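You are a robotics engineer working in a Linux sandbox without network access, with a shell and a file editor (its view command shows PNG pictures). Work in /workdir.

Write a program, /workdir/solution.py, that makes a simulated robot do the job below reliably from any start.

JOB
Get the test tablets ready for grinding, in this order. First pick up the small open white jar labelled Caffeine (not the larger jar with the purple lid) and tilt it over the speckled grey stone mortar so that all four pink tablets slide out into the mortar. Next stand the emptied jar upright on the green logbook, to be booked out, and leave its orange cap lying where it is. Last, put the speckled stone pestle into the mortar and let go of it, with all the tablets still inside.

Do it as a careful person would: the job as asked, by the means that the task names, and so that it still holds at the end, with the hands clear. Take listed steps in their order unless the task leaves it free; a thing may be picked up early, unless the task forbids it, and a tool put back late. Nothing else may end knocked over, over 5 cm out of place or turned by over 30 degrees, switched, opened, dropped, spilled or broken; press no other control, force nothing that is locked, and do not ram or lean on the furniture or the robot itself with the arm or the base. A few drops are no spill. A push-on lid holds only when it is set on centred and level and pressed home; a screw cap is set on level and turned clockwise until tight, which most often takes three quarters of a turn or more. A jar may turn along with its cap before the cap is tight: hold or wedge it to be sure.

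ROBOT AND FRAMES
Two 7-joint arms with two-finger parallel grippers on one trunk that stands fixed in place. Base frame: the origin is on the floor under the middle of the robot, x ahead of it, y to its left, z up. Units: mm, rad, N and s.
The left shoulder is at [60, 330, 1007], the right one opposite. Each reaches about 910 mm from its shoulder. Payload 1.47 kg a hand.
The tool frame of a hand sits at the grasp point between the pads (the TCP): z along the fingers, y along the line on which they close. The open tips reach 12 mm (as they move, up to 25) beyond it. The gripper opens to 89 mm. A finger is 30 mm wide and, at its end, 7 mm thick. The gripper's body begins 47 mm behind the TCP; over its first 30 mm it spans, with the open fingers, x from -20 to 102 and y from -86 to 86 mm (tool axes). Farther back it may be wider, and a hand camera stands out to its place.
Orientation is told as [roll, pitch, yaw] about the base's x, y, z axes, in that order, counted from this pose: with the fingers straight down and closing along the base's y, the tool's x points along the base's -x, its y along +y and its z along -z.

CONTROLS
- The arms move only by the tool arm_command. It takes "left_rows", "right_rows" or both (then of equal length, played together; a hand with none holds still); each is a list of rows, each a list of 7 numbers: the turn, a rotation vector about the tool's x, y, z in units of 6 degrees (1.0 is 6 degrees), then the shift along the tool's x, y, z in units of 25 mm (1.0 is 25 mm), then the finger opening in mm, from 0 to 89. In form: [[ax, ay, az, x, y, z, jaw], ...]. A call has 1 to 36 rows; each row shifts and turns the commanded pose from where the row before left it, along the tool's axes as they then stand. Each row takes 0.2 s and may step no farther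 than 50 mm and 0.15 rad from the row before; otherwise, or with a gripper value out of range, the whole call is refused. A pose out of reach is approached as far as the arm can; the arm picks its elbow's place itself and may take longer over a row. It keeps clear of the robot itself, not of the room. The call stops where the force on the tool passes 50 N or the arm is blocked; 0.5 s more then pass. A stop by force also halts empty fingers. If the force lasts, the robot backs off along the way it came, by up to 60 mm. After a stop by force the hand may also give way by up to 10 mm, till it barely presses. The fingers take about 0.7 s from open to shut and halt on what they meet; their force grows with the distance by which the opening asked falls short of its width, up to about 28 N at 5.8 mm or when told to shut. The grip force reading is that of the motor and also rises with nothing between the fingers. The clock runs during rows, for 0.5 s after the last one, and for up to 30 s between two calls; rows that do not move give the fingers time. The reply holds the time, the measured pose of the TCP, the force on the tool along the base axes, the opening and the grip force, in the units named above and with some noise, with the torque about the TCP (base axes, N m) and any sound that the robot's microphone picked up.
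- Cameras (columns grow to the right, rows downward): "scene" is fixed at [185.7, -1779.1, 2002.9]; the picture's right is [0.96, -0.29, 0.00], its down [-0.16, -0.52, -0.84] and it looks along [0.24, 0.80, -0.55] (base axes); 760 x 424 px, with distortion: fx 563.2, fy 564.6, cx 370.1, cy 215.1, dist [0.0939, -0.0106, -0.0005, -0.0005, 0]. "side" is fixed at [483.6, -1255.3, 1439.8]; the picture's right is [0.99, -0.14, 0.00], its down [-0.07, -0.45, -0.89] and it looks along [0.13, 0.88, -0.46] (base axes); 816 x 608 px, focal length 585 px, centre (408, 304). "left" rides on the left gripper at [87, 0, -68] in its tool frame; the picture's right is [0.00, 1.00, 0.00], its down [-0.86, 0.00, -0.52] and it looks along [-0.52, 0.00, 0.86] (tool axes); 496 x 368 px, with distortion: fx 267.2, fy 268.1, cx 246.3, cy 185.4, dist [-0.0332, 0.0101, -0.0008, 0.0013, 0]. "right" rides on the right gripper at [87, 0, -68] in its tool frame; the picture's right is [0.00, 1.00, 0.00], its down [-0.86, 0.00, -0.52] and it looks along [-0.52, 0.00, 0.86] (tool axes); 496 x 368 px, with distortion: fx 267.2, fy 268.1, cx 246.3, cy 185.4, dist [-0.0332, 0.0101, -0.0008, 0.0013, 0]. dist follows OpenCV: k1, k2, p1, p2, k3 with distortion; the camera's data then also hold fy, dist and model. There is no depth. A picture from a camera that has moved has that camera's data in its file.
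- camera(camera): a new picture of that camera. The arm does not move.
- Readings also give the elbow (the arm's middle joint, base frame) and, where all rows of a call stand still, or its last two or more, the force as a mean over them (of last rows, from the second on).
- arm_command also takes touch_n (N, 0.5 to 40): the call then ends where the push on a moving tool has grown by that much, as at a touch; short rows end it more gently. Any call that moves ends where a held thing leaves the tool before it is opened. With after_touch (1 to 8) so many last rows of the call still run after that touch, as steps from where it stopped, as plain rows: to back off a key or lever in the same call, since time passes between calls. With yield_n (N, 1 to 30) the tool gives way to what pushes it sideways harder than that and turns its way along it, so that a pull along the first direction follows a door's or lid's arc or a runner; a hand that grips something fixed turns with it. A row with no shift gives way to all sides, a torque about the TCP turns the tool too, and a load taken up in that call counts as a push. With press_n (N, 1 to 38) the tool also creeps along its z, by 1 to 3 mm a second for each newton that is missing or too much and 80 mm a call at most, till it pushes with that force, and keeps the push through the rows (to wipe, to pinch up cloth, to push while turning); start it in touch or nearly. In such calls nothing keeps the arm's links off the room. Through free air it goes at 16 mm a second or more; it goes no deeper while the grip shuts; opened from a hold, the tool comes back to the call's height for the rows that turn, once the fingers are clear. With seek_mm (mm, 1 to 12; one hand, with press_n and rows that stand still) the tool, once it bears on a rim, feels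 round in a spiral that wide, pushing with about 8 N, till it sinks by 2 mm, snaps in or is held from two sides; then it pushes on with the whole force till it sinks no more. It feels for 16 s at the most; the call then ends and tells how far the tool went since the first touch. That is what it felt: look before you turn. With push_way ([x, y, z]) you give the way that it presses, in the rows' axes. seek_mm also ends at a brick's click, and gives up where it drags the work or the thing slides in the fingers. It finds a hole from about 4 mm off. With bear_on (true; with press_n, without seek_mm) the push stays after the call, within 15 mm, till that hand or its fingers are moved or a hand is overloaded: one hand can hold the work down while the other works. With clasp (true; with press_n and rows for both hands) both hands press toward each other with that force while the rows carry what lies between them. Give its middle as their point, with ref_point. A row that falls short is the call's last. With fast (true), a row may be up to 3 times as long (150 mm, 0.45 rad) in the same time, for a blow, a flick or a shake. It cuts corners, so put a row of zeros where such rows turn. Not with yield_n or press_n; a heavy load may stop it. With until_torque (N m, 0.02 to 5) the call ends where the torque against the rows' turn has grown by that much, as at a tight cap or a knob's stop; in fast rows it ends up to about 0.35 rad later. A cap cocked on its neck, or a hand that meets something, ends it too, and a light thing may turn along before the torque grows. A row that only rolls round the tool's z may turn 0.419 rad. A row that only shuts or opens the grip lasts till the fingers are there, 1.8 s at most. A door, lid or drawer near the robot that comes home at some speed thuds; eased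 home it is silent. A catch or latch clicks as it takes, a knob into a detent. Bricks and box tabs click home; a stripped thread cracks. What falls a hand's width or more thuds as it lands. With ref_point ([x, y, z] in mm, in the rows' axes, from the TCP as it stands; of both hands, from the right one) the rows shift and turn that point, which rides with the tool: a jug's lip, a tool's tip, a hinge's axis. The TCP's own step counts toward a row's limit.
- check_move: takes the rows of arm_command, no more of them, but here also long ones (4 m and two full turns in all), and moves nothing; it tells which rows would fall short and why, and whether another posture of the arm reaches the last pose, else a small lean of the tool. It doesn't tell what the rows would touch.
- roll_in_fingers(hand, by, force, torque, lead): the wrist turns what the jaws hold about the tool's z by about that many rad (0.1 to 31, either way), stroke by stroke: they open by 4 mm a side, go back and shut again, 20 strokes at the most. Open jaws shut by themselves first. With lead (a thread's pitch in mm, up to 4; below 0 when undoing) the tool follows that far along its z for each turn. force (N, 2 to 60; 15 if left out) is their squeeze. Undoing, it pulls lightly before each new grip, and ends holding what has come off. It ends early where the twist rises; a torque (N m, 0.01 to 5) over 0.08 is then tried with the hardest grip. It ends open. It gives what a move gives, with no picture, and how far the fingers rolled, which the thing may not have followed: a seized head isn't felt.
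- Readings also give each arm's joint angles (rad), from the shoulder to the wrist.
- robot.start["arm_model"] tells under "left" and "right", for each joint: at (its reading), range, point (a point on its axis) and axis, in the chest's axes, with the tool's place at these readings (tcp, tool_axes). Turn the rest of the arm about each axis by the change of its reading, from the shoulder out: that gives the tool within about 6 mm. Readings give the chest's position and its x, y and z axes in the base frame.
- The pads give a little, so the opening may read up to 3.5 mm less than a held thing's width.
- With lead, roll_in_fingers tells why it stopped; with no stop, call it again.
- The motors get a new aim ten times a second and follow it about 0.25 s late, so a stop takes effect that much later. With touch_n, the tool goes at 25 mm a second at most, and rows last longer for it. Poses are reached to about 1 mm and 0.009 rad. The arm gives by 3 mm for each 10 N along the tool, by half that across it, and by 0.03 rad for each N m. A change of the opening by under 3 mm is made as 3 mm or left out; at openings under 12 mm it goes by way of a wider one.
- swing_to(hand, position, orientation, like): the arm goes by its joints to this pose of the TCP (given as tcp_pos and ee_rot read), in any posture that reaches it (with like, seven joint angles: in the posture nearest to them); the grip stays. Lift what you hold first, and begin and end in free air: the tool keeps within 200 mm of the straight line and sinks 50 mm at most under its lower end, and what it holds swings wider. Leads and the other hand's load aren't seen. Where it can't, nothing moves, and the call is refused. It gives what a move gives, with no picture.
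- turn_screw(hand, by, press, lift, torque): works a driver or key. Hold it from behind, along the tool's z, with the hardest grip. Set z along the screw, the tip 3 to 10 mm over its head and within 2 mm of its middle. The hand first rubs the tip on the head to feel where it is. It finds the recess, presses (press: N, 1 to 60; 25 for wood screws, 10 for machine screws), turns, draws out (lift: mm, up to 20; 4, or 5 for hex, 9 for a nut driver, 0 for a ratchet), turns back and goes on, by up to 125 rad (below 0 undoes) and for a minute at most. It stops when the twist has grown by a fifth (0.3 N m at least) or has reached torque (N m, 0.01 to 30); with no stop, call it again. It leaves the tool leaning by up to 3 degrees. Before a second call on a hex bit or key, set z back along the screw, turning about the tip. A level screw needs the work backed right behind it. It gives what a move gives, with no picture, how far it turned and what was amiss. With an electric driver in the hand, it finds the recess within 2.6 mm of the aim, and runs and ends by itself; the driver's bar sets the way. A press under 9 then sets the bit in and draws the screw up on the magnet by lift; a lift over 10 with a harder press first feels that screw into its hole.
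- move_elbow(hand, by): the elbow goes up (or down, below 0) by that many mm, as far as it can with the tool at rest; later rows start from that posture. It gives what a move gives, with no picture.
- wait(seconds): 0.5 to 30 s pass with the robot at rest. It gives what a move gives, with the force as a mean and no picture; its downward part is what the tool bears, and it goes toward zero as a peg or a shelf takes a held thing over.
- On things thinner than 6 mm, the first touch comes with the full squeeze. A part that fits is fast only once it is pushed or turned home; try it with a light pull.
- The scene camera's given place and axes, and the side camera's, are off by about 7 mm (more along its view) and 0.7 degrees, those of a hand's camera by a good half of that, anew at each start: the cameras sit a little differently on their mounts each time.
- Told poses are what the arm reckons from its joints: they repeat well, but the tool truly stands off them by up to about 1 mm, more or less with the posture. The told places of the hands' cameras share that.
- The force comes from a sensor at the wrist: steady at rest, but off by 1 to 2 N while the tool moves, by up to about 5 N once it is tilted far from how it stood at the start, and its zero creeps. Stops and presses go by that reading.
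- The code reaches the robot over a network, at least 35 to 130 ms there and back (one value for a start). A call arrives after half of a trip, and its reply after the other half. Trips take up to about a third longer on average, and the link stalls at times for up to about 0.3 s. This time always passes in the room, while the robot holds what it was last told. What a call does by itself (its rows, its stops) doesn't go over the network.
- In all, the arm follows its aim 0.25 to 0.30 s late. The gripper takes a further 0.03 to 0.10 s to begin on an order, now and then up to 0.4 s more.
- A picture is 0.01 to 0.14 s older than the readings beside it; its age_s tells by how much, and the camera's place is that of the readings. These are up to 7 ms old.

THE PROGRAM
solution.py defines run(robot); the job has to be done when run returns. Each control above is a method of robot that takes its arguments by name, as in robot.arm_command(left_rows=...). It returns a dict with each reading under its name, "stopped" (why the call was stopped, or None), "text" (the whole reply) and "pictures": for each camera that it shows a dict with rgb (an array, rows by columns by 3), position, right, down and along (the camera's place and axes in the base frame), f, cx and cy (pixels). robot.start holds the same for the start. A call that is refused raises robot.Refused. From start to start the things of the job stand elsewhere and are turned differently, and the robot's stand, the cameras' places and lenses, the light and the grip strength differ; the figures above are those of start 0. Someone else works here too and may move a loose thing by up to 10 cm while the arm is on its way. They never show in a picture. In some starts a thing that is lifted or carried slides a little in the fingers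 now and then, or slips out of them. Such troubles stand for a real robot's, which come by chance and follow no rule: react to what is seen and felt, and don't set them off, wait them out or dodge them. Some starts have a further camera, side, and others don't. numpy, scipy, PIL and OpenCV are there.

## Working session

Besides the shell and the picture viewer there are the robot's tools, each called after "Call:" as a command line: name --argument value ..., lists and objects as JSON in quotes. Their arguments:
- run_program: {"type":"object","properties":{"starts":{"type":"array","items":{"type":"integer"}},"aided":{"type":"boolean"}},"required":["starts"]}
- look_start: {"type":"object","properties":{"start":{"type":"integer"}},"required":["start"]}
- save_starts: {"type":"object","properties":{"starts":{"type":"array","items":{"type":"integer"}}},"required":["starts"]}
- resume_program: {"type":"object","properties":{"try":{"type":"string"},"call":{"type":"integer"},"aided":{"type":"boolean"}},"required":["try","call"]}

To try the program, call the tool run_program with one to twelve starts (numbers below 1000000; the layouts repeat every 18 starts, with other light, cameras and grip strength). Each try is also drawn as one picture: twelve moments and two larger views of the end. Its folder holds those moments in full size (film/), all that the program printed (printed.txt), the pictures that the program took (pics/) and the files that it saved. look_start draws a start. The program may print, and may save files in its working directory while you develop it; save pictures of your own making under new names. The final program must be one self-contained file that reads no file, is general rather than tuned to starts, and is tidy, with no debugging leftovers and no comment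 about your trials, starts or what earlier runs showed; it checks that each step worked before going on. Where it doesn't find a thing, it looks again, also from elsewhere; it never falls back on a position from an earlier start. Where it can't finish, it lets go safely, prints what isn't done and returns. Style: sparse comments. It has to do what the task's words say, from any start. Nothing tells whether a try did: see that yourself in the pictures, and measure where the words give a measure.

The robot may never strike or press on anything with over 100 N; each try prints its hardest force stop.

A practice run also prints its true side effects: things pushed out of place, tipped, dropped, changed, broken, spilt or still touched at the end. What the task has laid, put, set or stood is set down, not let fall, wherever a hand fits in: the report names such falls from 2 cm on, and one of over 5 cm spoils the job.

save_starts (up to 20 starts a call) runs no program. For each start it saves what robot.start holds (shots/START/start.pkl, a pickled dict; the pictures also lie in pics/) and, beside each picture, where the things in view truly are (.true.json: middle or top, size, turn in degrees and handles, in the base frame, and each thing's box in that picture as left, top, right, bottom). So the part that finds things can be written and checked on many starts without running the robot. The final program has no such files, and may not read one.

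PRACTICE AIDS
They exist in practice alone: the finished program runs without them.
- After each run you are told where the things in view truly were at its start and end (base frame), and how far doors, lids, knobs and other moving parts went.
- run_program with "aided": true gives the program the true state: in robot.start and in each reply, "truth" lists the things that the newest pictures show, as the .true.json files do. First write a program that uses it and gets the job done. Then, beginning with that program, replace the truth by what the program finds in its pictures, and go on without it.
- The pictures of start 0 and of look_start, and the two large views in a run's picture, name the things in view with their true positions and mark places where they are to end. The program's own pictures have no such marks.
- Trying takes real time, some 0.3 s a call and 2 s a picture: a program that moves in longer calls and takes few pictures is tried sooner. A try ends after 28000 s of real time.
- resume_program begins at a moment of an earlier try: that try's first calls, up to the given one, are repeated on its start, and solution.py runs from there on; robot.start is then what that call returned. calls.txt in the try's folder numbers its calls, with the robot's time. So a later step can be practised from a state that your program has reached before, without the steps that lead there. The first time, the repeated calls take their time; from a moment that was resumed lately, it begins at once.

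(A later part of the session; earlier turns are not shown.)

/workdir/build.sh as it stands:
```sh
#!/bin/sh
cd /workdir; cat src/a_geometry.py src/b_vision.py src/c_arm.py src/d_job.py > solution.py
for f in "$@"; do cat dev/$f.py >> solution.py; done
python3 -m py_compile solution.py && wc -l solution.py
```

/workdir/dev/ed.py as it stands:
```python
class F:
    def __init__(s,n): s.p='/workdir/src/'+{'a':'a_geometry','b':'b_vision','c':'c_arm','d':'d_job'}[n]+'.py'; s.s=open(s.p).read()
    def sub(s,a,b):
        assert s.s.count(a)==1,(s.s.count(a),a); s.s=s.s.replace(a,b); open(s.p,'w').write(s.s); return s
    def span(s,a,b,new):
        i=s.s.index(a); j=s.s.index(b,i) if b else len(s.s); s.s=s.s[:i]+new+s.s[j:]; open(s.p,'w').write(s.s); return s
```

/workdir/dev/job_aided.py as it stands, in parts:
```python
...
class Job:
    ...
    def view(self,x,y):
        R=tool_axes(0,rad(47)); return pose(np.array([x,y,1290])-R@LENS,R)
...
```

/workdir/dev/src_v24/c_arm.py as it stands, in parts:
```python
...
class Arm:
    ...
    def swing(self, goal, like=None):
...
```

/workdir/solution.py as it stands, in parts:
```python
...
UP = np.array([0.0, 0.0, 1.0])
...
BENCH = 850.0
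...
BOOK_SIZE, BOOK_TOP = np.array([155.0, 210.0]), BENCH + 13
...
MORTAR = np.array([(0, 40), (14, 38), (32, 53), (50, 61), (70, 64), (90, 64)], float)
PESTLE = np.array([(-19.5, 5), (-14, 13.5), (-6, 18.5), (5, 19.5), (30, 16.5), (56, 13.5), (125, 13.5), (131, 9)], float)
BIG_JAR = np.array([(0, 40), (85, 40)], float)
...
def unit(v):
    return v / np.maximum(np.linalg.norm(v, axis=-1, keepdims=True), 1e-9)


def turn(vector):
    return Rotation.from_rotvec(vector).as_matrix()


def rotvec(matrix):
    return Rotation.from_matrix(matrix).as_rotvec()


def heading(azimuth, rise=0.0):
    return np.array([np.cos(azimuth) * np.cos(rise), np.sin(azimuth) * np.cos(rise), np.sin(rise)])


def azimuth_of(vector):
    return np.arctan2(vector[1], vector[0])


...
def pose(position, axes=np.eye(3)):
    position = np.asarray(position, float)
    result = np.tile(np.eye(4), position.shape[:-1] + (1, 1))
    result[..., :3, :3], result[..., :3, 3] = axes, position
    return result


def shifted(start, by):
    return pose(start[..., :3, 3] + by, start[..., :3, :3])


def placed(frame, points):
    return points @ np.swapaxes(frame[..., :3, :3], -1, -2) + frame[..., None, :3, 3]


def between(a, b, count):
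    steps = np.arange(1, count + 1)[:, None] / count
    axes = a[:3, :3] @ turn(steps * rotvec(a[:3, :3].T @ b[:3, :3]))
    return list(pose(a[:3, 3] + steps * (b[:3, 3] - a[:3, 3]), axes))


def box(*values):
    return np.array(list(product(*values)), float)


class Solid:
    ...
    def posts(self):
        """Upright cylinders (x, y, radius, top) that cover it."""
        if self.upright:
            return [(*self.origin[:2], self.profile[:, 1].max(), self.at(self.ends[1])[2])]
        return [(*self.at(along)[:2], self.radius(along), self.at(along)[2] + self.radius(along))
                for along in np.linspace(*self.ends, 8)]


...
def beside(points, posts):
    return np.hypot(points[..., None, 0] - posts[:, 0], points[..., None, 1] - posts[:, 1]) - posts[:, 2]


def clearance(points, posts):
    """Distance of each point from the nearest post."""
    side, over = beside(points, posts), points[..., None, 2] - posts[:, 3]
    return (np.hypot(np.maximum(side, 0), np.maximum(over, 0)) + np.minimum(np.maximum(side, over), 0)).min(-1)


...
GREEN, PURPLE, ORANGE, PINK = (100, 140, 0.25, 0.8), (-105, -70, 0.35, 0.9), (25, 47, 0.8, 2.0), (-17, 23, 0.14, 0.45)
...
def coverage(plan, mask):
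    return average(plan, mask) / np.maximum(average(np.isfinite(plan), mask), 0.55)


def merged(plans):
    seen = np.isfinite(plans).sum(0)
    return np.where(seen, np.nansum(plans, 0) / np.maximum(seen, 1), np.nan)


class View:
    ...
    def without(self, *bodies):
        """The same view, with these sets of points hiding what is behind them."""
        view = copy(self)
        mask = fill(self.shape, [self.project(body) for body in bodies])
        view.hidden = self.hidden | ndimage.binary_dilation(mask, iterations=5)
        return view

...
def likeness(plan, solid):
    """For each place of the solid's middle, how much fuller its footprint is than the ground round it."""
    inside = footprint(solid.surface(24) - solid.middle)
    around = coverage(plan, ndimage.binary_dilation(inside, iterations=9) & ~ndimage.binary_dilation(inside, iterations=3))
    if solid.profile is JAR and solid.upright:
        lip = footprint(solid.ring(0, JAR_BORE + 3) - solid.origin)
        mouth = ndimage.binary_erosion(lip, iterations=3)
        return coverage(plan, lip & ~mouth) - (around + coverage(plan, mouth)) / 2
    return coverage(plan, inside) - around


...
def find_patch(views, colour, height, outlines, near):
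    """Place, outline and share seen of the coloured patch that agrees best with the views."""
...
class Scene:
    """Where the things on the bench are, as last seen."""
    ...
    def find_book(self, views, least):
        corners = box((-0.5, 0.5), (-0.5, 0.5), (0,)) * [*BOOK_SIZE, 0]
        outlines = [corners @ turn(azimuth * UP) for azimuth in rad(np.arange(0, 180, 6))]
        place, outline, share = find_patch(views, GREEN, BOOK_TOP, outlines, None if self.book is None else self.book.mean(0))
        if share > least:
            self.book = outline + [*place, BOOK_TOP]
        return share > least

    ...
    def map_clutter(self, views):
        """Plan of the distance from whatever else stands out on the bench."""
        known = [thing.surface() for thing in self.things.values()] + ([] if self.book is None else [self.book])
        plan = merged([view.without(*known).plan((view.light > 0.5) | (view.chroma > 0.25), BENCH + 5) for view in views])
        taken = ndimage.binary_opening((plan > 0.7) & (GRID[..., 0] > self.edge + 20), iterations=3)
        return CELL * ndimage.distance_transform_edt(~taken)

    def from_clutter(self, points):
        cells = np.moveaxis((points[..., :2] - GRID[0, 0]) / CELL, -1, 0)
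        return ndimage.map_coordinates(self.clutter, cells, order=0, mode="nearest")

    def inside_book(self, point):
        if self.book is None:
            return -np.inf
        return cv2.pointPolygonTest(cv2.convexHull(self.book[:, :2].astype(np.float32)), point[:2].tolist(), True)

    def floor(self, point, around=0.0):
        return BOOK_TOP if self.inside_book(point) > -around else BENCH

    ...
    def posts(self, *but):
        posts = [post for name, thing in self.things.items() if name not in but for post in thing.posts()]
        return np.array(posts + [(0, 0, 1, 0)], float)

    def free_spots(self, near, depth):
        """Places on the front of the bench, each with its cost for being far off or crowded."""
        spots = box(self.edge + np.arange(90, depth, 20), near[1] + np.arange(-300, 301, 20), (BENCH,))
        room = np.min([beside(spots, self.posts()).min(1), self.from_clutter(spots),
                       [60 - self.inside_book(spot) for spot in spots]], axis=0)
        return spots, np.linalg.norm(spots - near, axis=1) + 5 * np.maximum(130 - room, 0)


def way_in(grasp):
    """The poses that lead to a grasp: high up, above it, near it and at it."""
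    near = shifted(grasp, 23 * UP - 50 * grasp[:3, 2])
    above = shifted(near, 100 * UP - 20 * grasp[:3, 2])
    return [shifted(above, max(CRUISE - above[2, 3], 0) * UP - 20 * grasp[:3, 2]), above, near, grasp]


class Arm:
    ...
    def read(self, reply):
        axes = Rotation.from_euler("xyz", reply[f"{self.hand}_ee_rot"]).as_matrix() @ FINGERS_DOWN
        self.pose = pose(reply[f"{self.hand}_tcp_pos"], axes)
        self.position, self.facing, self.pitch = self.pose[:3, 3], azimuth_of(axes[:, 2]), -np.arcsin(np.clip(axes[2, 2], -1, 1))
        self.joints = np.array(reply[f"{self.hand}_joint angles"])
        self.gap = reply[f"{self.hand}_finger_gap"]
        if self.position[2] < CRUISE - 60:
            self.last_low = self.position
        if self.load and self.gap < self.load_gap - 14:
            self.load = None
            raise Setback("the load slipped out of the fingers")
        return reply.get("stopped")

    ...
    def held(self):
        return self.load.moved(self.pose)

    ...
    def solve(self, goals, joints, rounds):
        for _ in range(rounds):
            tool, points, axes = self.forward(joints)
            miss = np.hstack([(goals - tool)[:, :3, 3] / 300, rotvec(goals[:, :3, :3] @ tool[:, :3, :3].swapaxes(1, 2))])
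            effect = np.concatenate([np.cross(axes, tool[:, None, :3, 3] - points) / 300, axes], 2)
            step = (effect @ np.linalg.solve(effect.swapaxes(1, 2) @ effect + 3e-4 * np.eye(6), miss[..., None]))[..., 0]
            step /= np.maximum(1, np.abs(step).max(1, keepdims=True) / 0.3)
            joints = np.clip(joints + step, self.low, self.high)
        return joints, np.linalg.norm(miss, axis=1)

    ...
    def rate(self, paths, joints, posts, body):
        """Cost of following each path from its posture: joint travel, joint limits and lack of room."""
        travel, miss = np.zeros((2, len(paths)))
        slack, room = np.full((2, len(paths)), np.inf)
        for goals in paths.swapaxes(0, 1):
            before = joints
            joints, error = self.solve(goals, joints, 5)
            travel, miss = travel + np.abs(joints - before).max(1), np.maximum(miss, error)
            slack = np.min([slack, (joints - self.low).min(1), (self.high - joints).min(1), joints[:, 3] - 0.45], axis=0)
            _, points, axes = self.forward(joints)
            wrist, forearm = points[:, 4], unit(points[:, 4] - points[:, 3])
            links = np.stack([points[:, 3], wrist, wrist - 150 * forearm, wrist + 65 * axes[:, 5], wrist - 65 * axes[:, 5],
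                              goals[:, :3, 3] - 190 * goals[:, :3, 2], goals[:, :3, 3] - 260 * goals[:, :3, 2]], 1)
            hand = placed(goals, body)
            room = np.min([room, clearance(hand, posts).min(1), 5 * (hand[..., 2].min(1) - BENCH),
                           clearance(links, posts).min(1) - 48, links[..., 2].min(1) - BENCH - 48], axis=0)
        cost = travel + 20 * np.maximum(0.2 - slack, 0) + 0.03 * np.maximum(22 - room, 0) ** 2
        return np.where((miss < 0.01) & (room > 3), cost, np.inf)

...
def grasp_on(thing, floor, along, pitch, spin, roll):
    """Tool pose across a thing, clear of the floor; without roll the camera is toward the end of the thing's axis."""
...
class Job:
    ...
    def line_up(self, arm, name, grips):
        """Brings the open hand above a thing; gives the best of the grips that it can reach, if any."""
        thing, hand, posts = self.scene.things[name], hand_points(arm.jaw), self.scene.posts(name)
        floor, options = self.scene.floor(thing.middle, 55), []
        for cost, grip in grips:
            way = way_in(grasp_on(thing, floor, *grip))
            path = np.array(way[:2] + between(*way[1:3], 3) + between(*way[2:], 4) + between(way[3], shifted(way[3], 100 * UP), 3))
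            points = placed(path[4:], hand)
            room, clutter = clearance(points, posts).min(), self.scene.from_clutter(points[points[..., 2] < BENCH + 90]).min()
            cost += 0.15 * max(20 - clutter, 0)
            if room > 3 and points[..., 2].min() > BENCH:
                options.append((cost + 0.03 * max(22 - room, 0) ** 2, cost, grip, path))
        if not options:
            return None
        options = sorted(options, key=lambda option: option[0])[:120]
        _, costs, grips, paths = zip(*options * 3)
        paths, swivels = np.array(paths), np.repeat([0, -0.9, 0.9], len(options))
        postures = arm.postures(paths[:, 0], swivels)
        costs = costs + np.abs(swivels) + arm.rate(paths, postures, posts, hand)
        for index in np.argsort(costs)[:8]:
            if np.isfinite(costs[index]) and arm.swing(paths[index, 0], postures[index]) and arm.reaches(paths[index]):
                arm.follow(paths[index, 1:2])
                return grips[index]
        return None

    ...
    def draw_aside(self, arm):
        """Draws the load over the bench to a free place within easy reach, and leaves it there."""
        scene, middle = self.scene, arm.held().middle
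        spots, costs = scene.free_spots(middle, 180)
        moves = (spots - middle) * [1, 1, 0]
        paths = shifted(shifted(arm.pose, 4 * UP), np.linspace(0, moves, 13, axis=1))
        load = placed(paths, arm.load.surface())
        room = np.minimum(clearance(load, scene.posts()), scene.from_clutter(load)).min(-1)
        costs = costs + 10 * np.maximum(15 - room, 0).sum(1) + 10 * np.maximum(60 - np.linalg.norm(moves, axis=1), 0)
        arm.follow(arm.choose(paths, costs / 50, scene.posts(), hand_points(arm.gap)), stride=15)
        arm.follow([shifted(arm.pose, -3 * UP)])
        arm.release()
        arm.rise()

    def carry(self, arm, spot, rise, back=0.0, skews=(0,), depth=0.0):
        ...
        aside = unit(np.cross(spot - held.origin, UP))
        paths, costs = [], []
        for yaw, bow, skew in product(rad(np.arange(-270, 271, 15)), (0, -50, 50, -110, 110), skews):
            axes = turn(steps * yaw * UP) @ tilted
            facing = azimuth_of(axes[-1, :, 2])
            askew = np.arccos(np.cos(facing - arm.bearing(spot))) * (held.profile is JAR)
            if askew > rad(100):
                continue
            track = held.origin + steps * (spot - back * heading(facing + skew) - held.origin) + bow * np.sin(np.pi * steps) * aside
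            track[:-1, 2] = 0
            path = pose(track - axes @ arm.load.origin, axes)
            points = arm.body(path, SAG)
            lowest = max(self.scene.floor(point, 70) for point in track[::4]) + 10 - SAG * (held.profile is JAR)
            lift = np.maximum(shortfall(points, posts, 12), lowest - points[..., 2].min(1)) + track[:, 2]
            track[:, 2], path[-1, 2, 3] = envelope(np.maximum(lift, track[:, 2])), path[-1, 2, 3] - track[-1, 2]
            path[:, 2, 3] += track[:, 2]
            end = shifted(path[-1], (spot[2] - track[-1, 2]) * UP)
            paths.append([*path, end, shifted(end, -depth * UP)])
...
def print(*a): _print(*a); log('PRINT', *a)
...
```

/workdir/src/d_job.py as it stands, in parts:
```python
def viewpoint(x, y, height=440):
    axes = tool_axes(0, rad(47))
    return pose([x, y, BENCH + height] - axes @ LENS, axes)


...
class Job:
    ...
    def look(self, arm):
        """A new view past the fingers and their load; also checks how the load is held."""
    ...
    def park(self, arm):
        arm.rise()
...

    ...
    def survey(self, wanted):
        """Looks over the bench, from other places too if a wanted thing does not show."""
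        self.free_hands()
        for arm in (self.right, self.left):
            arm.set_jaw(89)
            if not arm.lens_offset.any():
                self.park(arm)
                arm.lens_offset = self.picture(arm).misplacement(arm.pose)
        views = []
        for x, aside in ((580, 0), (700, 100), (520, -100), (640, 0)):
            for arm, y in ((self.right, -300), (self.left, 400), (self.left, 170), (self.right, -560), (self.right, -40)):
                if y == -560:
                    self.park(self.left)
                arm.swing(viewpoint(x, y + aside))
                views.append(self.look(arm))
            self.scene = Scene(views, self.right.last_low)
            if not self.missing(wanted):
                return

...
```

```bash
cd /workdir && python3 - <<'E'
exec(open('/workdir/dev/ed.py').read())
F('b').span("    def inside_book(self, point):","    def floor(",'''    def inside_book(self, points):
        """How far the points lie inside the logbook's outline."""
        if self.book is None:
            return np.full(points.shape[:-1], -np.inf)
        sides = unit(self.book[[2, 1]] - self.book[0])
        return (BOOK_SIZE / 2 - np.abs((points - self.book.mean(0)) @ sides.T)).min(-1)

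''')
F('b').sub('''        room = np.min([beside(spots, self.posts()).min(1), self.from_clutter(spots),
                       [60 - self.inside_book(spot) for spot in spots]], axis=0)
''','''        room = np.min([beside(spots, self.posts()).min(1), self.from_clutter(spots), 60 - self.inside_book(spots)], axis=0)
''')
F('d').sub("room = np.minimum(clearance(load, scene.posts()), scene.from_clutter(load)).min(-1)","room = np.min([clearance(load, scene.posts()), scene.from_clutter(load), -scene.inside_book(load)], axis=(0, -1))")
E
./build.sh; python3 - <<'E'
import re,ast,numpy as np
s=open('/workdir/solution.py').read(); t=ast.parse(s)
names={n.name for n in ast.walk(t) if isinstance(n,(ast.FunctionDef,ast.ClassDef))}|{n.id for n in ast.walk(t) if isinstance(n,ast.Name) and isinstance(n.ctx,ast.Store)}|{n.attr for n in ast.walk(t) if isinstance(n,ast.Attribute) and isinstance(n.ctx,ast.Store)}|{a.arg for n in ast.walk(t) if isinstance(n,ast.arguments) for a in n.args}
print('once:',[n for n in names if len(re.findall(r'\b'+n+r'\b',s))<2])
for f in ast.walk(t):
    if isinstance(f,ast.FunctionDef):
        st={n.id for n in ast.walk(f) if isinstance(n,ast.Name) and isinstance(n.ctx,ast.Store)}|{a.arg for a in f.args.args}
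        ld={n.id for n in ast.walk(f) if isinstance(n,ast.Name) and isinstance(n.ctx,ast.Load)}
        if st-ld-{'_','self'}: print(f.name,st-ld)
print([(i+1,len(l)) for i,l in enumerate(s.split('\n')) if len(l)>120])
exec(s); S=Scene.__new__(Scene); c=box((-0.5,0.5),(-0.5,0.5),(0,))*[*BOOK_SIZE,0]; S.book=c@turn(0.7*UP)+[600,-400,863]
for p in np.random.default_rng(0).uniform([450,-550,850],[750,-250,900],(6,3)): print(round(float(S.inside_book(p)),1),round(cv2.pointPolygonTest(cv2.convexHull(S.book[:,:2].astype(np.float32)),p[:2].tolist(),True),1),end=' | ')
E
```

```text
1187 solution.py
once: ['__contains__', 'run']
[(28, 121), (366, 123), (426, 126), (441, 122), (525, 123), (555, 129), (606, 121), (608, 121), (633, 121), (636, 123), (839, 122), (854, 131), (856, 126), (926, 121), (950, 132)]
1.6 1.6 | -94.0 -94.0 | 31.7 31.7 | -51.6 -51.6 | -94.6 -94.6 | -67.1 -67.1 | 
```

```bash
cd /workdir && python3 - <<'E'
exec(open('/workdir/dev/ed.py').read())
F('a').sub("PESTLE = np.array([(-19.5, 5), (-14, 13.5), (-6, 18.5), (5, 19.5), (30, 16.5), (56, 13.5), (125, 13.5), (131, 9)], float)","PESTLE = np.array([(-19.5, 5), (-14, 13.5), (-6, 18.5), (5, 19.5), (30, 16.5), (56, 13.5), (125, 13.5), (131, 9)])")
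F('b').sub('''    around = coverage(plan, ndimage.binary_dilation(inside, iterations=9) & ~ndimage.binary_dilation(inside, iterations=3))
''','''    inner, outer = (ndimage.binary_dilation(inside, iterations=cells) for cells in (3, 9))
    around = coverage(plan, outer & ~inner)
''')
F('b').sub('''        place, outline, share = find_patch(views, GREEN, BOOK_TOP, outlines, None if self.book is None else self.book.mean(0))
''','''        near = None if self.book is None else self.book.mean(0)
        place, outline, share = find_patch(views, GREEN, BOOK_TOP, outlines, near)
''')
F('b').sub('''        plan = merged([view.without(*known).plan((view.light > 0.5) | (view.chroma > 0.25), BENCH + 5) for view in views])
''','''        views = [view.without(*known) for view in views]
        plan = merged([view.plan((view.light > 0.5) | (view.chroma > 0.25), BENCH + 5) for view in views])
''')
F('b').sub('''        room = np.min([beside(spots, self.posts()).min(1), self.from_clutter(spots), 60 - self.inside_book(spots)], axis=0)
''','''        room = np.min([beside(spots, self.posts()).min(1), self.from_clutter(spots), 60 - self.inside_book(spots)], 0)
''')
F('c').sub('''        self.position, self.facing, self.pitch = self.pose[:3, 3], azimuth_of(axes[:, 2]), -np.arcsin(np.clip(axes[2, 2], -1, 1))
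''','''        self.position = self.pose[:3, 3]
        self.facing, self.pitch = azimuth_of(axes[:, 2]), -np.arcsin(np.clip(axes[2, 2], -1, 1))
''')
F('c').sub('''            miss = np.hstack([(goals - tool)[:, :3, 3] / 300, rotvec(goals[:, :3, :3] @ tool[:, :3, :3].swapaxes(1, 2))])
''','''            twist = rotvec(goals[:, :3, :3] @ tool[:, :3, :3].swapaxes(1, 2))
            miss = np.hstack([(goals - tool)[:, :3, 3] / 300, twist])
''')
F('c').sub('''            step = (effect @ np.linalg.solve(effect.swapaxes(1, 2) @ effect + 3e-4 * np.eye(6), miss[..., None]))[..., 0]
''','''            damped = effect.swapaxes(1, 2) @ effect + 3e-4 * np.eye(6)
            step = (effect @ np.linalg.solve(damped, miss[..., None]))[..., 0]
''')
F('c').sub("(self.high - joints).min(1), joints[:, 3] - 0.45], axis=0)","(self.high - joints).min(1), joints[:, 3] - 0.45], 0)")
F('c').sub('''            links = np.stack([points[:, 3], wrist, wrist - 150 * forearm, wrist + 65 * axes[:, 5], wrist - 65 * axes[:, 5],
                              goals[:, :3, 3] - 190 * goals[:, :3, 2], goals[:, :3, 3] - 260 * goals[:, :3, 2]], 1)
''','''            links = np.stack([points[:, 3], wrist, wrist - 150 * forearm,
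                              *(wrist + aside * axes[:, 5] for aside in (65, -65)),
                              *(goals[:, :3, 3] - back * goals[:, :3, 2] for back in (190, 260))], 1)
''')
F('d').sub('''        floor, options = self.scene.floor(thing.middle, 55), []
''','''        floor, options = self.scene.floor(thing.middle, 55), []
''')
F('d').sub('''            way = way_in(grasp_on(thing, floor, *grip))
            path = np.array(way[:2] + between(*way[1:3], 3) + between(*way[2:], 4) + between(way[3], shifted(way[3], 100 * UP), 3))
            points = placed(path[4:], hand)
            room, clutter = clearance(points, posts).min(), self.scene.from_clutter(points[points[..., 2] < BENCH + 90]).min()
            cost += 0.15 * max(20 - clutter, 0)
''','''            high, above, near, grasp = way_in(grasp_on(thing, floor, *grip))
            path = np.array([high, above, *between(above, near, 3), *between(near, grasp, 4),
                             *between(grasp, shifted(grasp, 100 * UP), 3)])
            points = placed(path[4:], hand)
            room = clearance(points, posts).min()
            cost += 0.15 * max(20 - self.scene.from_clutter(points[points[..., 2] < BENCH + 90]).min(), 0)
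''')
F('d').sub("room = np.min([clearance(load, scene.posts()), scene.from_clutter(load), -scene.inside_book(load)], axis=(0, -1))","room = np.min([clearance(load, scene.posts()), scene.from_clutter(load), -scene.inside_book(load)], (0, -1))")
F('d').sub('''            track = held.origin + steps * (spot - back * heading(facing + skew) - held.origin) + bow * np.sin(np.pi * steps) * aside
''','''            goal = spot - back * heading(facing + skew)
            track = held.origin + steps * (goal - held.origin) + bow * np.sin(np.pi * steps) * aside
''')
E
./build.sh; awk 'length>120{print FILENAME": "FNR": "$0}' solution.py
```

```text
1196 solution.py
solution.py: 846:             for arm, y in ((self.right, -300), (self.left, 400), (self.left, 170), (self.right, -560), (self.right, -40)):
```

```bash
cd /workdir && python3 - <<'E'
exec(open('/workdir/dev/ed.py').read())
F('d').span("            for arm, y in ((self.right, -300)","            self.scene = Scene(",'''            for arm, stops in ((self.right, [-300]), (self.left, [400, 170]), (self.right, [-560, -40])):
                for y in stops:
                    arm.swing(viewpoint(x, y + aside))
                    views.append(self.look(arm))
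                if arm is self.left:
                    self.park(arm)
''')
E
cat > dev/short.py <<'E'
_in = Job.inspect
Job.inspect = lambda self, arm: (_in(self, arm)[0], 3)
E
./build.sh trace short
```

```text
1272 solution.py
```

Call:
run_program --starts '[59,82]' --aided true

```text
start 59: the program ran to its end; ended at 260 s after 148 calls; force stops 0; side effects: none; picture: runs/032_start59/film.png
truly, at the start (base frame, mm): tablet jar middle [580.0, -206.0, 886.0], turned 168.0 degrees; mortar middle [722.0, 33.0, 895.0], turned -13.0 degrees; sample logbook middle [648.0, -490.0, 856.0], turned 171.0 degrees; pestle middle [706.0, 316.0, 869.0], turned 162.0 degrees
truly, at the end (base frame, mm): tablet jar middle [643.0, -488.0, 899.0], turned 134.0 degrees; mortar middle [722.0, 33.0, 895.0], turned -13.0 degrees; tablet middle [699.0, 54.0, 877.0], turned 69.0 degrees; tablet middle [739.0, 61.0, 882.0], turned -160.0 degrees; tablet middle [750.0, 40.0, 877.0], turned 69.0 degrees; tablet middle [741.0, 49.0, 881.0], turned 29.0 degrees; sample logbook middle [648.0, -490.0, 856.0], turned 171.0 degrees; pestle middle [721.0, 9.0, 935.0], turned 92.0 degrees
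truly, parts that move: prep bench fifth drawer slides from 0 (shut) to 380 (open) mm: 0 at the start, 0 to 0 on the way, 0 at the end; prep bench fourth drawer slides from 0 (shut) to 380 (open) mm: 0 at the start, 0 to 0 on the way, 0 at the end; prep bench sixth top drawer slides from 0 (shut) to 380 (open) mm: 0 at the start, 0 to 0 on the way, 0 at the end; prep bench sixth medium drawer slides from 0 (shut) to 380 (open) mm: 0 at the start, 0 to 0 on the way, 0 at the end; prep bench third top drawer slides from 0 (shut) to 380 (open) mm: 0 at the start, 0 to 0 on the way, 0 at the end
Setback: the load slipped out of the fingers.
Done.

start 82: the program ran to its end; ended at 195 s after 102 calls; force stops 0; side effects: none; picture: runs/032_start82/film.png
truly, at the start (base frame, mm): tablet jar middle [604.0, -158.0, 886.0], turned 97.0 degrees; mortar middle [614.0, -14.0, 895.0], turned 107.0 degrees; sample logbook middle [631.0, -453.0, 856.0], turned 93.0 degrees; pestle middle [731.0, 250.0, 869.0], turned -46.0 degrees
truly, at the end (base frame, mm): tablet jar middle [631.0, -454.0, 899.0], turned 109.0 degrees; mortar middle [614.0, -14.0, 895.0], turned 107.0 degrees; tablet middle [607.0, 16.0, 877.0], turned -80.0 degrees; tablet middle [635.0, 5.0, 881.0], turned -101.0 degrees; sample logbook middle [631.0, -453.0, 856.0], turned 93.0 degrees; pestle middle [621.0, -39.0, 937.0], turned 103.0 degrees
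truly, parts that move: prep bench fifth drawer slides from 0 (shut) to 380 (open) mm: 0 at the start, 0 to 0 on the way, 0 at the end; prep bench fourth drawer slides from 0 (shut) to 380 (open) mm: 0 at the start, 0 to 0 on the way, 0 at the end; prep bench sixth top drawer slides from 0 (shut) to 380 (open) mm: 0 at the start, 0 to 0 on the way, 0 at the end
Done.
```

```bash
cd /workdir && ./build.sh && grep -c "pickle\|truth\|open(" solution.py; grep -n "#" solution.py
```

```text
1197 solution.py
0
15:# Outline of an open finger as the hand's camera sees it, in the tool frame.
20:# Room left under a load, should it slide down in the fingers.
25:# Round things, as (place along the axis, radius).
175:# Colours, as ranges of hue and of chroma.
404:    # Profile, ways of resting and least match of the edges.
1008:        # A jar that cannot be stood up from this grip is laid down nearer, to be taken anew.
1039:        # Late in the pour the camera has to pass outside the rim.
1138:        # From straight above, the pestle would hide the mortar.
```

Call:
run_program --starts '[100,101,102,103,104,105,106,107,108,109,110,111]'

```text
start 100: the program ran to its end; ended at 181 s after 97 calls; force stops 0; side effects: none; picture: runs/033_start100/film.png
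truly, at the start (base frame, mm): tablet jar middle [604.0, -158.0, 886.0], turned 97.0 degrees; mortar middle [614.0, -14.0, 895.0], turned 107.0 degrees; tablet middle [604.0, -146.0, 857.0], turned 92.0 degrees; tablet middle [604.0, -171.0, 857.0], turned 172.0 degrees; tablet middle [616.0, -158.0, 857.0], turned -148.0 degrees; sample logbook middle [631.0, -453.0, 856.0], turned 93.0 degrees; pestle middle [731.0, 250.0, 869.0], turned -46.0 degrees
truly, at the end (base frame, mm): tablet jar middle [633.0, -446.0, 899.0], turned 93.0 degrees; mortar middle [614.0, -14.0, 895.0], turned 107.0 degrees; tablet middle [587.0, -16.0, 877.0], turned -173.0 degrees; tablet middle [591.0, 2.0, 877.0], turned 8.0 degrees; tablet middle [640.0, -1.0, 877.0], turned -50.0 degrees; sample logbook middle [631.0, -453.0, 856.0], turned 93.0 degrees; pestle middle [622.0, -38.0, 937.0], turned 103.0 degrees
truly, parts that move: prep bench fifth drawer slides from 0 (shut) to 380 (open) mm: 0 at the start, 0 to 0 on the way, 0 at the end; prep bench fourth drawer slides from 0 (shut) to 380 (open) mm: 0 at the start, 0 to 0 on the way, 0 at the end; prep bench sixth top drawer slides from 0 (shut) to 380 (open) mm: 0 at the start, 0 to 0 on the way, 0 at the end
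Done.

start 101: the program ran to its end; ended at 206 s after 127 calls; force stops 0; side effects: none; picture: runs/033_start101/film.png
truly, at the start (base frame, mm): tablet jar middle [814.0, -438.0, 886.0], turned -114.0 degrees; mortar middle [672.0, -14.0, 895.0], turned -177.0 degrees; tablet middle [803.0, -432.0, 857.0], turned 1.0 degrees; sample logbook middle [636.0, -528.0, 856.0], turned -172.0 degrees; pestle middle [641.0, 232.0, 869.0], turned -122.0 degrees
truly, at the end (base frame, mm): tablet jar middle [635.0, -528.0, 899.0], turned -115.0 degrees; mortar middle [672.0, -14.0, 895.0], turned -177.0 degrees; tablet middle [692.0, 5.0, 877.0], turned -112.0 degrees; tablet middle [647.0, -26.0, 882.0], turned 148.0 degrees; sample logbook middle [636.0, -528.0, 856.0], turned -172.0 degrees; pestle middle [680.0, -35.0, 935.0], turned 101.0 degrees
truly, parts that move: prep bench fifth drawer slides from 0 (shut) to 380 (open) mm: 0 at the start, 0 to 0 on the way, 0 at the end; prep bench sixth top drawer slides from 0 (shut) to 380 (open) mm: 0 at the start, 0 to 0 on the way, 0 at the end; prep bench fourth drawer slides from 0 (shut) to 380 (open) mm: 0 at the start, 0 to 0 on the way, 0 at the end
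Done.

start 102: the program ran to its end; ended at 209 s after 118 calls; force stops 0; side effects: none; picture: runs/033_start102/film.png
truly, at the start (base frame, mm): tablet jar middle [851.0, -112.0, 886.0], turned -101.0 degrees; mortar middle [632.0, 107.0, 895.0], turned 173.0 degrees; sample logbook middle [734.0, -382.0, 856.0], turned 76.0 degrees; pestle middle [718.0, 360.0, 869.0], turned 175.0 degrees
truly, at the end (base frame, mm): tablet jar middle [734.0, -380.0, 899.0], turned -109.0 degrees; mortar middle [632.0, 107.0, 895.0], turned 173.0 degrees; tablet middle [613.0, 113.0, 877.0], turned 163.0 degrees; tablet middle [651.0, 97.0, 877.0], turned -137.0 degrees; tablet middle [607.0, 95.0, 882.0], turned -13.0 degrees; sample logbook middle [734.0, -382.0, 856.0], turned 76.0 degrees; pestle middle [635.0, 84.0, 930.0], turned 91.0 degrees
truly, parts that move: prep bench fifth drawer slides from 0 (shut) to 380 (open) mm: 0 at the start, 0 to 0 on the way, 0 at the end; prep bench fourth drawer slides from 0 (shut) to 380 (open) mm: 0 at the start, 0 to 0 on the way, 0 at the end; prep bench sixth top drawer slides from 0 (shut) to 380 (open) mm: 0 at the start, 0 to 0 on the way, 0 at the end; prep bench third top drawer slides from 0 (shut) to 380 (open) mm: 0 at the start, 0 to 0 on the way, 0 at the end
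Done.

start 103: the program ran to its end; ended at 198 s after 118 calls; force stops 0; side effects: none; picture: runs/033_start103/film.png
truly, at the start (base frame, mm): tablet jar middle [848.0, -276.0, 886.0], turned 136.0 degrees; mortar middle [646.0, -23.0, 895.0], turned 82.0 degrees; sample logbook middle [642.0, -513.0, 856.0], turned -96.0 degrees; pestle middle [695.0, 137.0, 869.0], turned -122.0 degrees
truly, at the end (base frame, mm): tablet jar middle [641.0, -516.0, 899.0], turned 158.0 degrees; mortar middle [646.0, -23.0, 895.0], turned 82.0 degrees; tablet middle [662.0, -12.0, 877.0], turned -20.0 degrees; tablet middle [645.0, -48.0, 877.0], turned 42.0 degrees; tablet middle [623.0, -45.0, 882.0], turned -33.0 degrees; sample logbook middle [642.0, -513.0, 856.0], turned -97.0 degrees; pestle middle [665.0, -48.0, 937.0], turned 123.0 degrees
truly, parts that move: prep bench fifth drawer slides from 0 (shut) to 380 (open) mm: 0 at the start, 0 to 0 on the way, 0 at the end; prep bench fourth drawer slides from 0 (shut) to 380 (open) mm: 0 at the start, 0 to 0 on the way, 0 at the end; prep bench sixth top drawer slides from 0 (shut) to 380 (open) mm: 0 at the start, 0 to 0 on the way, 0 at the end
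Done.

start 104: the program ran to its end; ended at 178 s after 96 calls; force stops 0; side effects: none; picture: runs/033_start104/film.png
truly, at the start (base frame, mm): tablet jar middle [574.0, -242.0, 886.0], turned -156.0 degrees; mortar middle [671.0, -46.0, 895.0], turned 6.0 degrees; tablet middle [562.0, -246.0, 857.0], turned -161.0 degrees; tablet middle [578.0, -254.0, 857.0], turned -121.0 degrees; tablet middle [586.0, -238.0, 857.0], turned -81.0 degrees; sample logbook middle [639.0, -468.0, 856.0], turned -21.0 degrees; pestle middle [631.0, 161.0, 869.0], turned -73.0 degrees
truly, at the end (base frame, mm): tablet jar middle [644.0, -464.0, 899.0], turned -178.0 degrees; mortar middle [671.0, -46.0, 895.0], turned 6.0 degrees; tablet middle [650.0, -50.0, 877.0], turned 107.0 degrees; tablet middle [690.0, -23.0, 881.0], turned -10.0 degrees; tablet middle [694.0, -34.0, 882.0], turned -138.0 degrees; sample logbook middle [639.0, -468.0, 856.0], turned -21.0 degrees; pestle middle [684.0, -63.0, 935.0], turned 125.0 degrees; bench towel middle [679.0, 628.0, 851.0], its own corners [[558.0, 779.0, 852.0], [567.0, 481.0, 852.0], [790.0, 481.0, 851.0], [782.0, 779.0, 851.0]], 100% lying open
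truly, parts that move: prep bench fifth drawer slides from 0 (shut) to 380 (open) mm: 0 at the start, 0 to 0 on the way, 0 at the end
Done.

start 105: the program ran to its end; ended at 194 s after 118 calls; force stops 0; side effects: none; picture: runs/033_start105/film.png
truly, at the start (base frame, mm): tablet jar middle [662.0, -150.0, 886.0], turned 76.0 degrees; mortar middle [552.0, -19.0, 895.0], turned 4.0 degrees; sample logbook middle [587.0, -581.0, 856.0], turned -104.0 degrees; pestle middle [644.0, 98.0, 869.0], turned 10.0 degrees
truly, at the end (base frame, mm): tablet jar middle [592.0, -587.0, 899.0], turned 61.0 degrees; mortar middle [552.0, -19.0, 895.0], turned 4.0 degrees; tablet middle [534.0, -18.0, 877.0], turned -133.0 degrees; tablet middle [566.0, -43.0, 877.0], turned 48.0 degrees; sample logbook middle [587.0, -581.0, 856.0], turned -104.0 degrees; pestle middle [547.0, -38.0, 934.0], turned 84.0 degrees; bench towel middle [629.0, 678.0, 851.0], its own corners [[508.0, 829.0, 852.0], [517.0, 531.0, 852.0], [740.0, 531.0, 851.0], [732.0, 829.0, 851.0]], 100% lying open
truly, parts that move: prep bench fifth drawer slides from 0 (shut) to 380 (open) mm: 0 at the start, 0 to 0 on the way, 0 at the end; prep bench fourth drawer slides from 0 (shut) to 380 (open) mm: 0 at the start, 0 to 0 on the way, 0 at the end; prep bench sixth top drawer slides from 0 (shut) to 380 (open) mm: 0 at the start, 0 to 0 on the way, 0 at the end; prep bench sixth medium drawer slides from 0 (shut) to 380 (open) mm: 0 at the start, 0 to 0 on the way, 0 at the end
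Done.

start 106: the program ran to its end; ended at 297 s after 166 calls; force stops 0; side effects: none; picture: runs/033_start106/film.png
truly, at the start (base frame, mm): tablet jar middle [826.0, -95.0, 886.0], turned 138.0 degrees; mortar middle [659.0, -17.0, 895.0], turned -165.0 degrees; tablet middle [817.0, -104.0, 857.0], turned 173.0 degrees; sample logbook middle [634.0, -440.0, 856.0], turned -171.0 degrees; pestle middle [671.0, 189.0, 869.0], turned -173.0 degrees
truly, at the end (base frame, mm): tablet jar middle [627.0, -443.0, 899.0], turned 120.0 degrees; mortar middle [659.0, -17.0, 895.0], turned -165.0 degrees; tablet middle [634.0, -3.0, 877.0], turned 145.0 degrees; tablet middle [683.0, -20.0, 877.0], turned -10.0 degrees; tablet middle [670.0, -38.0, 877.0], turned -66.0 degrees; sample logbook middle [634.0, -440.0, 856.0], turned -171.0 degrees; pestle middle [670.0, -43.0, 939.0], turned 111.0 degrees
truly, parts that move: prep bench fifth drawer slides from 0 (shut) to 380 (open) mm: 0 at the start, 0 to 0 on the way, 0 at the end; prep bench fourth drawer slides from 0 (shut) to 380 (open) mm: 0 at the start, 0 to 0 on the way, 0 at the end; prep bench sixth top drawer slides from 0 (shut) to 380 (open) mm: 0 at the start, 0 to 0 on the way, 0 at the end
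Setback: the load slipped down and has landed.
Setback: the jar is held too badly to pour from.
Done.

start 107: the program ran to its end; ended at 280 s after 163 calls; force stops 0; side effects: none; picture: runs/033_start107/film.png
truly, at the start (base frame, mm): tablet jar middle [692.0, -5.0, 886.0], turned -95.0 degrees; mortar middle [571.0, 146.0, 895.0], turned 49.0 degrees; sample logbook middle [701.0, -378.0, 856.0], turned 5.0 degrees; pestle middle [567.0, 310.0, 869.0], turned 16.0 degrees
truly, at the end (base frame, mm): tablet jar middle [702.0, -374.0, 899.0], turned -138.0 degrees; mortar middle [571.0, 146.0, 895.0], turned 49.0 degrees; tablet middle [588.0, 131.0, 877.0], turned -119.0 degrees; tablet middle [562.0, 171.0, 877.0], turned 97.0 degrees; sample logbook middle [701.0, -378.0, 856.0], turned 5.0 degrees; pestle middle [585.0, 173.0, 935.0], turned -115.0 degrees; bench towel middle [629.0, 678.0, 851.0], its own corners [[508.0, 829.0, 852.0], [517.0, 531.0, 852.0], [740.0, 531.0, 851.0], [732.0, 829.0, 851.0]], 100% lying open
truly, parts that move: prep bench fifth drawer slides from 0 (shut) to 380 (open) mm: 0 at the start, 0 to 0 on the way, 0 at the end; prep bench fourth drawer slides from 0 (shut) to 380 (open) mm: 0 at the start, 0 to 0 on the way, 0 at the end; prep bench sixth top drawer slides from 0 (shut) to 380 (open) mm: 0 at the start, 0 to 0 on the way, 0 at the end; prep bench third top drawer slides from 0 (shut) to 380 (open) mm: 0 at the start, 0 to 0 on the way, 0 at the end
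Setback: the pestle had to be drawn clear first.
Done.

start 108: the program ran to its end; ended at 255 s after 147 calls; force stops 0; side effects: none; picture: runs/033_start108/film.png
truly, at the start (base frame, mm): tablet jar middle [595.0, -288.0, 886.0], turned 120.0 degrees; mortar middle [718.0, -57.0, 895.0], turned -176.0 degrees; sample logbook middle [627.0, -675.0, 856.0], turned 24.0 degrees; pestle middle [632.0, 362.0, 869.0], turned 6.0 degrees
truly, at the end (base frame, mm): tablet jar middle [628.0, -668.0, 899.0], turned 83.0 degrees; mortar middle [718.0, -57.0, 895.0], turned -176.0 degrees; tablet middle [696.0, -55.0, 877.0], turned -3.0 degrees; tablet middle [741.0, -77.0, 877.0], turned 90.0 degrees; tablet middle [745.0, -50.0, 877.0], turned -137.0 degrees; sample logbook middle [627.0, -675.0, 856.0], turned 24.0 degrees; pestle middle [725.0, -76.0, 934.0], turned 104.0 degrees; bench towel middle [679.0, 628.0, 851.0], its own corners [[558.0, 779.0, 852.0], [567.0, 481.0, 852.0], [790.0, 481.0, 851.0], [782.0, 779.0, 851.0]], 100% lying open
truly, parts that move: prep bench fifth drawer slides from 0 (shut) to 380 (open) mm: 0 at the start, 0 to 0 on the way, 0 at the end; prep bench fourth drawer slides from 0 (shut) to 380 (open) mm: 0 at the start, 0 to 0 on the way, 0 at the end; prep bench sixth top drawer slides from 0 (shut) to 380 (open) mm: 0 at the start, 0 to 0 on the way, 0 at the end; prep bench sixth medium drawer slides from 0 (shut) to 380 (open) mm: 0 at the start, 0 to 0 on the way, 0 at the end; prep bench third top drawer slides from 0 (shut) to 380 (open) mm: 0 at the start, 0 to 0 on the way, 0 at the end
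Setback: the load slipped down and has landed.
Done.

start 109: the program ran to its end; ended at 183 s after 98 calls; force stops 0; side effects: none; picture: runs/033_start109/film.png
truly, at the start (base frame, mm): tablet jar middle [668.0, -172.0, 886.0], turned 11.0 degrees; mortar middle [647.0, 0.0, 895.0], turned 55.0 degrees; tablet middle [680.0, -171.0, 857.0], turned 6.0 degrees; tablet middle [667.0, -160.0, 857.0], turned 46.0 degrees; tablet middle [656.0, -173.0, 857.0], turned 86.0 degrees; tablet middle [669.0, -184.0, 857.0], turned 126.0 degrees; sample logbook middle [616.0, -503.0, 856.0], turned 170.0 degrees; pestle middle [728.0, 268.0, 869.0], turned 159.0 degrees
truly, at the end (base frame, mm): tablet jar middle [613.0, -501.0, 899.0], turned 13.0 degrees; mortar middle [647.0, 0.0, 895.0], turned 56.0 degrees; tablet middle [619.0, 1.0, 877.0], turned -147.0 degrees; tablet middle [662.0, 26.0, 877.0], turned -6.0 degrees; tablet middle [640.0, 29.0, 880.0], turned 7.0 degrees; sample logbook middle [616.0, -503.0, 856.0], turned 170.0 degrees; pestle middle [655.0, -25.0, 937.0], turned 107.0 degrees
Done.

start 110: the program ran to its end; ended at 171 s after 96 calls; force stops 0; side effects: none; picture: runs/033_start110/film.png
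truly, at the start (base frame, mm): tablet jar middle [577.0, -156.0, 886.0], turned 104.0 degrees; mortar middle [623.0, -19.0, 895.0], turned 113.0 degrees; sample logbook middle [645.0, -463.0, 856.0], turned 25.0 degrees; pestle middle [705.0, 169.0, 869.0], turned 95.0 degrees
truly, at the end (base frame, mm): tablet jar middle [646.0, -462.0, 899.0], turned 101.0 degrees; mortar middle [623.0, -19.0, 895.0], turned 113.0 degrees; tablet middle [635.0, 9.0, 877.0], turned -37.0 degrees; tablet middle [650.0, -12.0, 877.0], turned -33.0 degrees; tablet middle [593.0, -11.0, 882.0], turned 129.0 degrees; tablet middle [619.0, 12.0, 877.0], turned 172.0 degrees; sample logbook middle [645.0, -463.0, 856.0], turned 25.0 degrees; pestle middle [618.0, -45.0, 936.0], turned 100.0 degrees; bench towel middle [679.0, 628.0, 851.0], its own corners [[558.0, 779.0, 852.0], [567.0, 481.0, 852.0], [790.0, 482.0, 851.0], [782.0, 779.0, 851.0]], 100% lying open
truly, parts that move: prep bench fifth drawer slides from 0 (shut) to 380 (open) mm: 0 at the start, 0 to 0 on the way, 0 at the end; prep bench fourth drawer slides from 0 (shut) to 380 (open) mm: 0 at the start, 0 to 0 on the way, 0 at the end; prep bench sixth top drawer slides from 0 (shut) to 380 (open) mm: 0 at the start, 0 to 0 on the way, 0 at the end
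Done.

start 111: the program ran to its end; ended at 183 s after 101 calls; force stops 0; side effects: none; picture: runs/033_start111/film.png
truly, at the start (base frame, mm): tablet jar middle [538.0, -191.0, 886.0], turned -46.0 degrees; mortar middle [550.0, 25.0, 895.0], turned 10.0 degrees; sample logbook middle [592.0, -378.0, 856.0], turned 88.0 degrees; pestle middle [530.0, 360.0, 869.0], turned -87.0 degrees
truly, at the end (base frame, mm): tablet jar middle [594.0, -372.0, 899.0], turned -48.0 degrees; mortar middle [550.0, 25.0, 895.0], turned 10.0 degrees; tablet middle [576.0, 37.0, 881.0], turned 176.0 degrees; tablet middle [554.0, 55.0, 877.0], turned 134.0 degrees; tablet middle [569.0, 50.0, 882.0], turned 134.0 degrees; sample logbook middle [592.0, -378.0, 856.0], turned 88.0 degrees; pestle middle [548.0, -4.0, 939.0], turned 80.0 degrees; sampling spoon middle [798.0, 180.0, 857.0], turned -80.0 degrees; granulate jar cap middle [853.0, -50.0, 927.0], turned -96.0 degrees; granulate jar middle [853.0, -50.0, 891.0], turned -96.0 degrees; tablet jar cap middle [775.0, -170.0, 858.0], turned -90.0 degrees; weighing boat middle [798.0, 350.0, 858.0], turned -85.0 degrees
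truly, parts that move: prep bench fifth drawer slides from 0 (shut) to 380 (open) mm: 0 at the start, 0 to 0 on the way, 0 at the end; prep bench fourth drawer slides from 0 (shut) to 380 (open) mm: 0 at the start, 0 to 0 on the way, 0 at the end; prep bench sixth top drawer slides from 0 (shut) to 380 (open) mm: 0 at the start, 0 to 0 on the way, 0 at the end
Done.
```

```bash
cd /workdir; ls runs | grep 033; ls runs/033_start100/ runs/033_start100/pics | head -80; cat runs/033_start100/printed.txt | head -30; sed -n 1,60p dev/data.py
```

```text
033_start100
033_start101
033_start102
033_start103
033_start104
033_start105
033_start106
033_start107
033_start108
033_start109
033_start110
033_start111
runs/033_start100/:
calls.txt
film
film.png
pics
printed.txt
solution.py

runs/033_start100/pics:
000_left.json
000_left.png
000_right.json
000_right.png
000_scene.json
000_scene.png
000_side.json
000_side.png
003_right.json
003_right.png
007_left.json
007_left.png
009_right.json
009_right.png
011_left.json
011_left.png
014_left.json
014_left.png
018_right.json
018_right.png
020_right.json
020_right.png
026_right.json
026_right.png
029_right.json
029_right.png
031_right.json
031_right.png
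034_right.json
034_right.png
036_right.json
036_right.png
040_right.json
040_right.png
042_right.json
042_right.png
043_right.json
043_right.png
046_right.json
046_right.png
056_right.json
056_right.png
060_right.json
060_right.png
062_right.json
062_right.png
064_right.json
064_right.png
067_right.json
067_right.png
069_right.json
069_right.png
071_right.json
071_right.png
074_right.json
074_right.png
076_right.json
076_right.png
078_right.json
078_right.png
080_right.json
080_right.png
085_right.json
085_right.png
092_left.json
092_left.png
095_left.json
095_left.png
097_left.json
097_left.png
099_left.json
Done.
import pickle, glob, numpy as np, cv2
def runs(pattern='runs/00[78]_start*/pics.pkl'):
    out={}
    for f in sorted(glob.glob(pattern)):
        out[int(f.split('start')[1].split('/')[0])]=pickle.load(open(f,'rb'))
    return dict(sorted(out.items()))
def mont(ims,cols,out,sc=1):
    ims=[cv2.resize(i,None,fx=sc,fy=sc,interpolation=cv2.INTER_AREA if sc<1 else cv2.INTER_CUBIC) if sc!=1 else i for i in ims]
    h=max(i.shape[0] for i in ims); w=max(i.shape[1] for i in ims)
    ims=[cv2.copyMakeBorder(i,0,h-i.shape[0],0,w-i.shape[1],0) for i in ims]
    while len(ims)%cols: ims.append(np.zeros_like(ims[0]))
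    cv2.imwrite(out,np.vstack([np.hstack(ims[r:r+cols]) for r in range(0,len(ims),cols)])[:,:,::-1])
def label(im,t):
    im=np.ascontiguousarray(im).copy(); cv2.putText(im,str(t),(4,14),0,0.45,(255,255,0),1); return im
```

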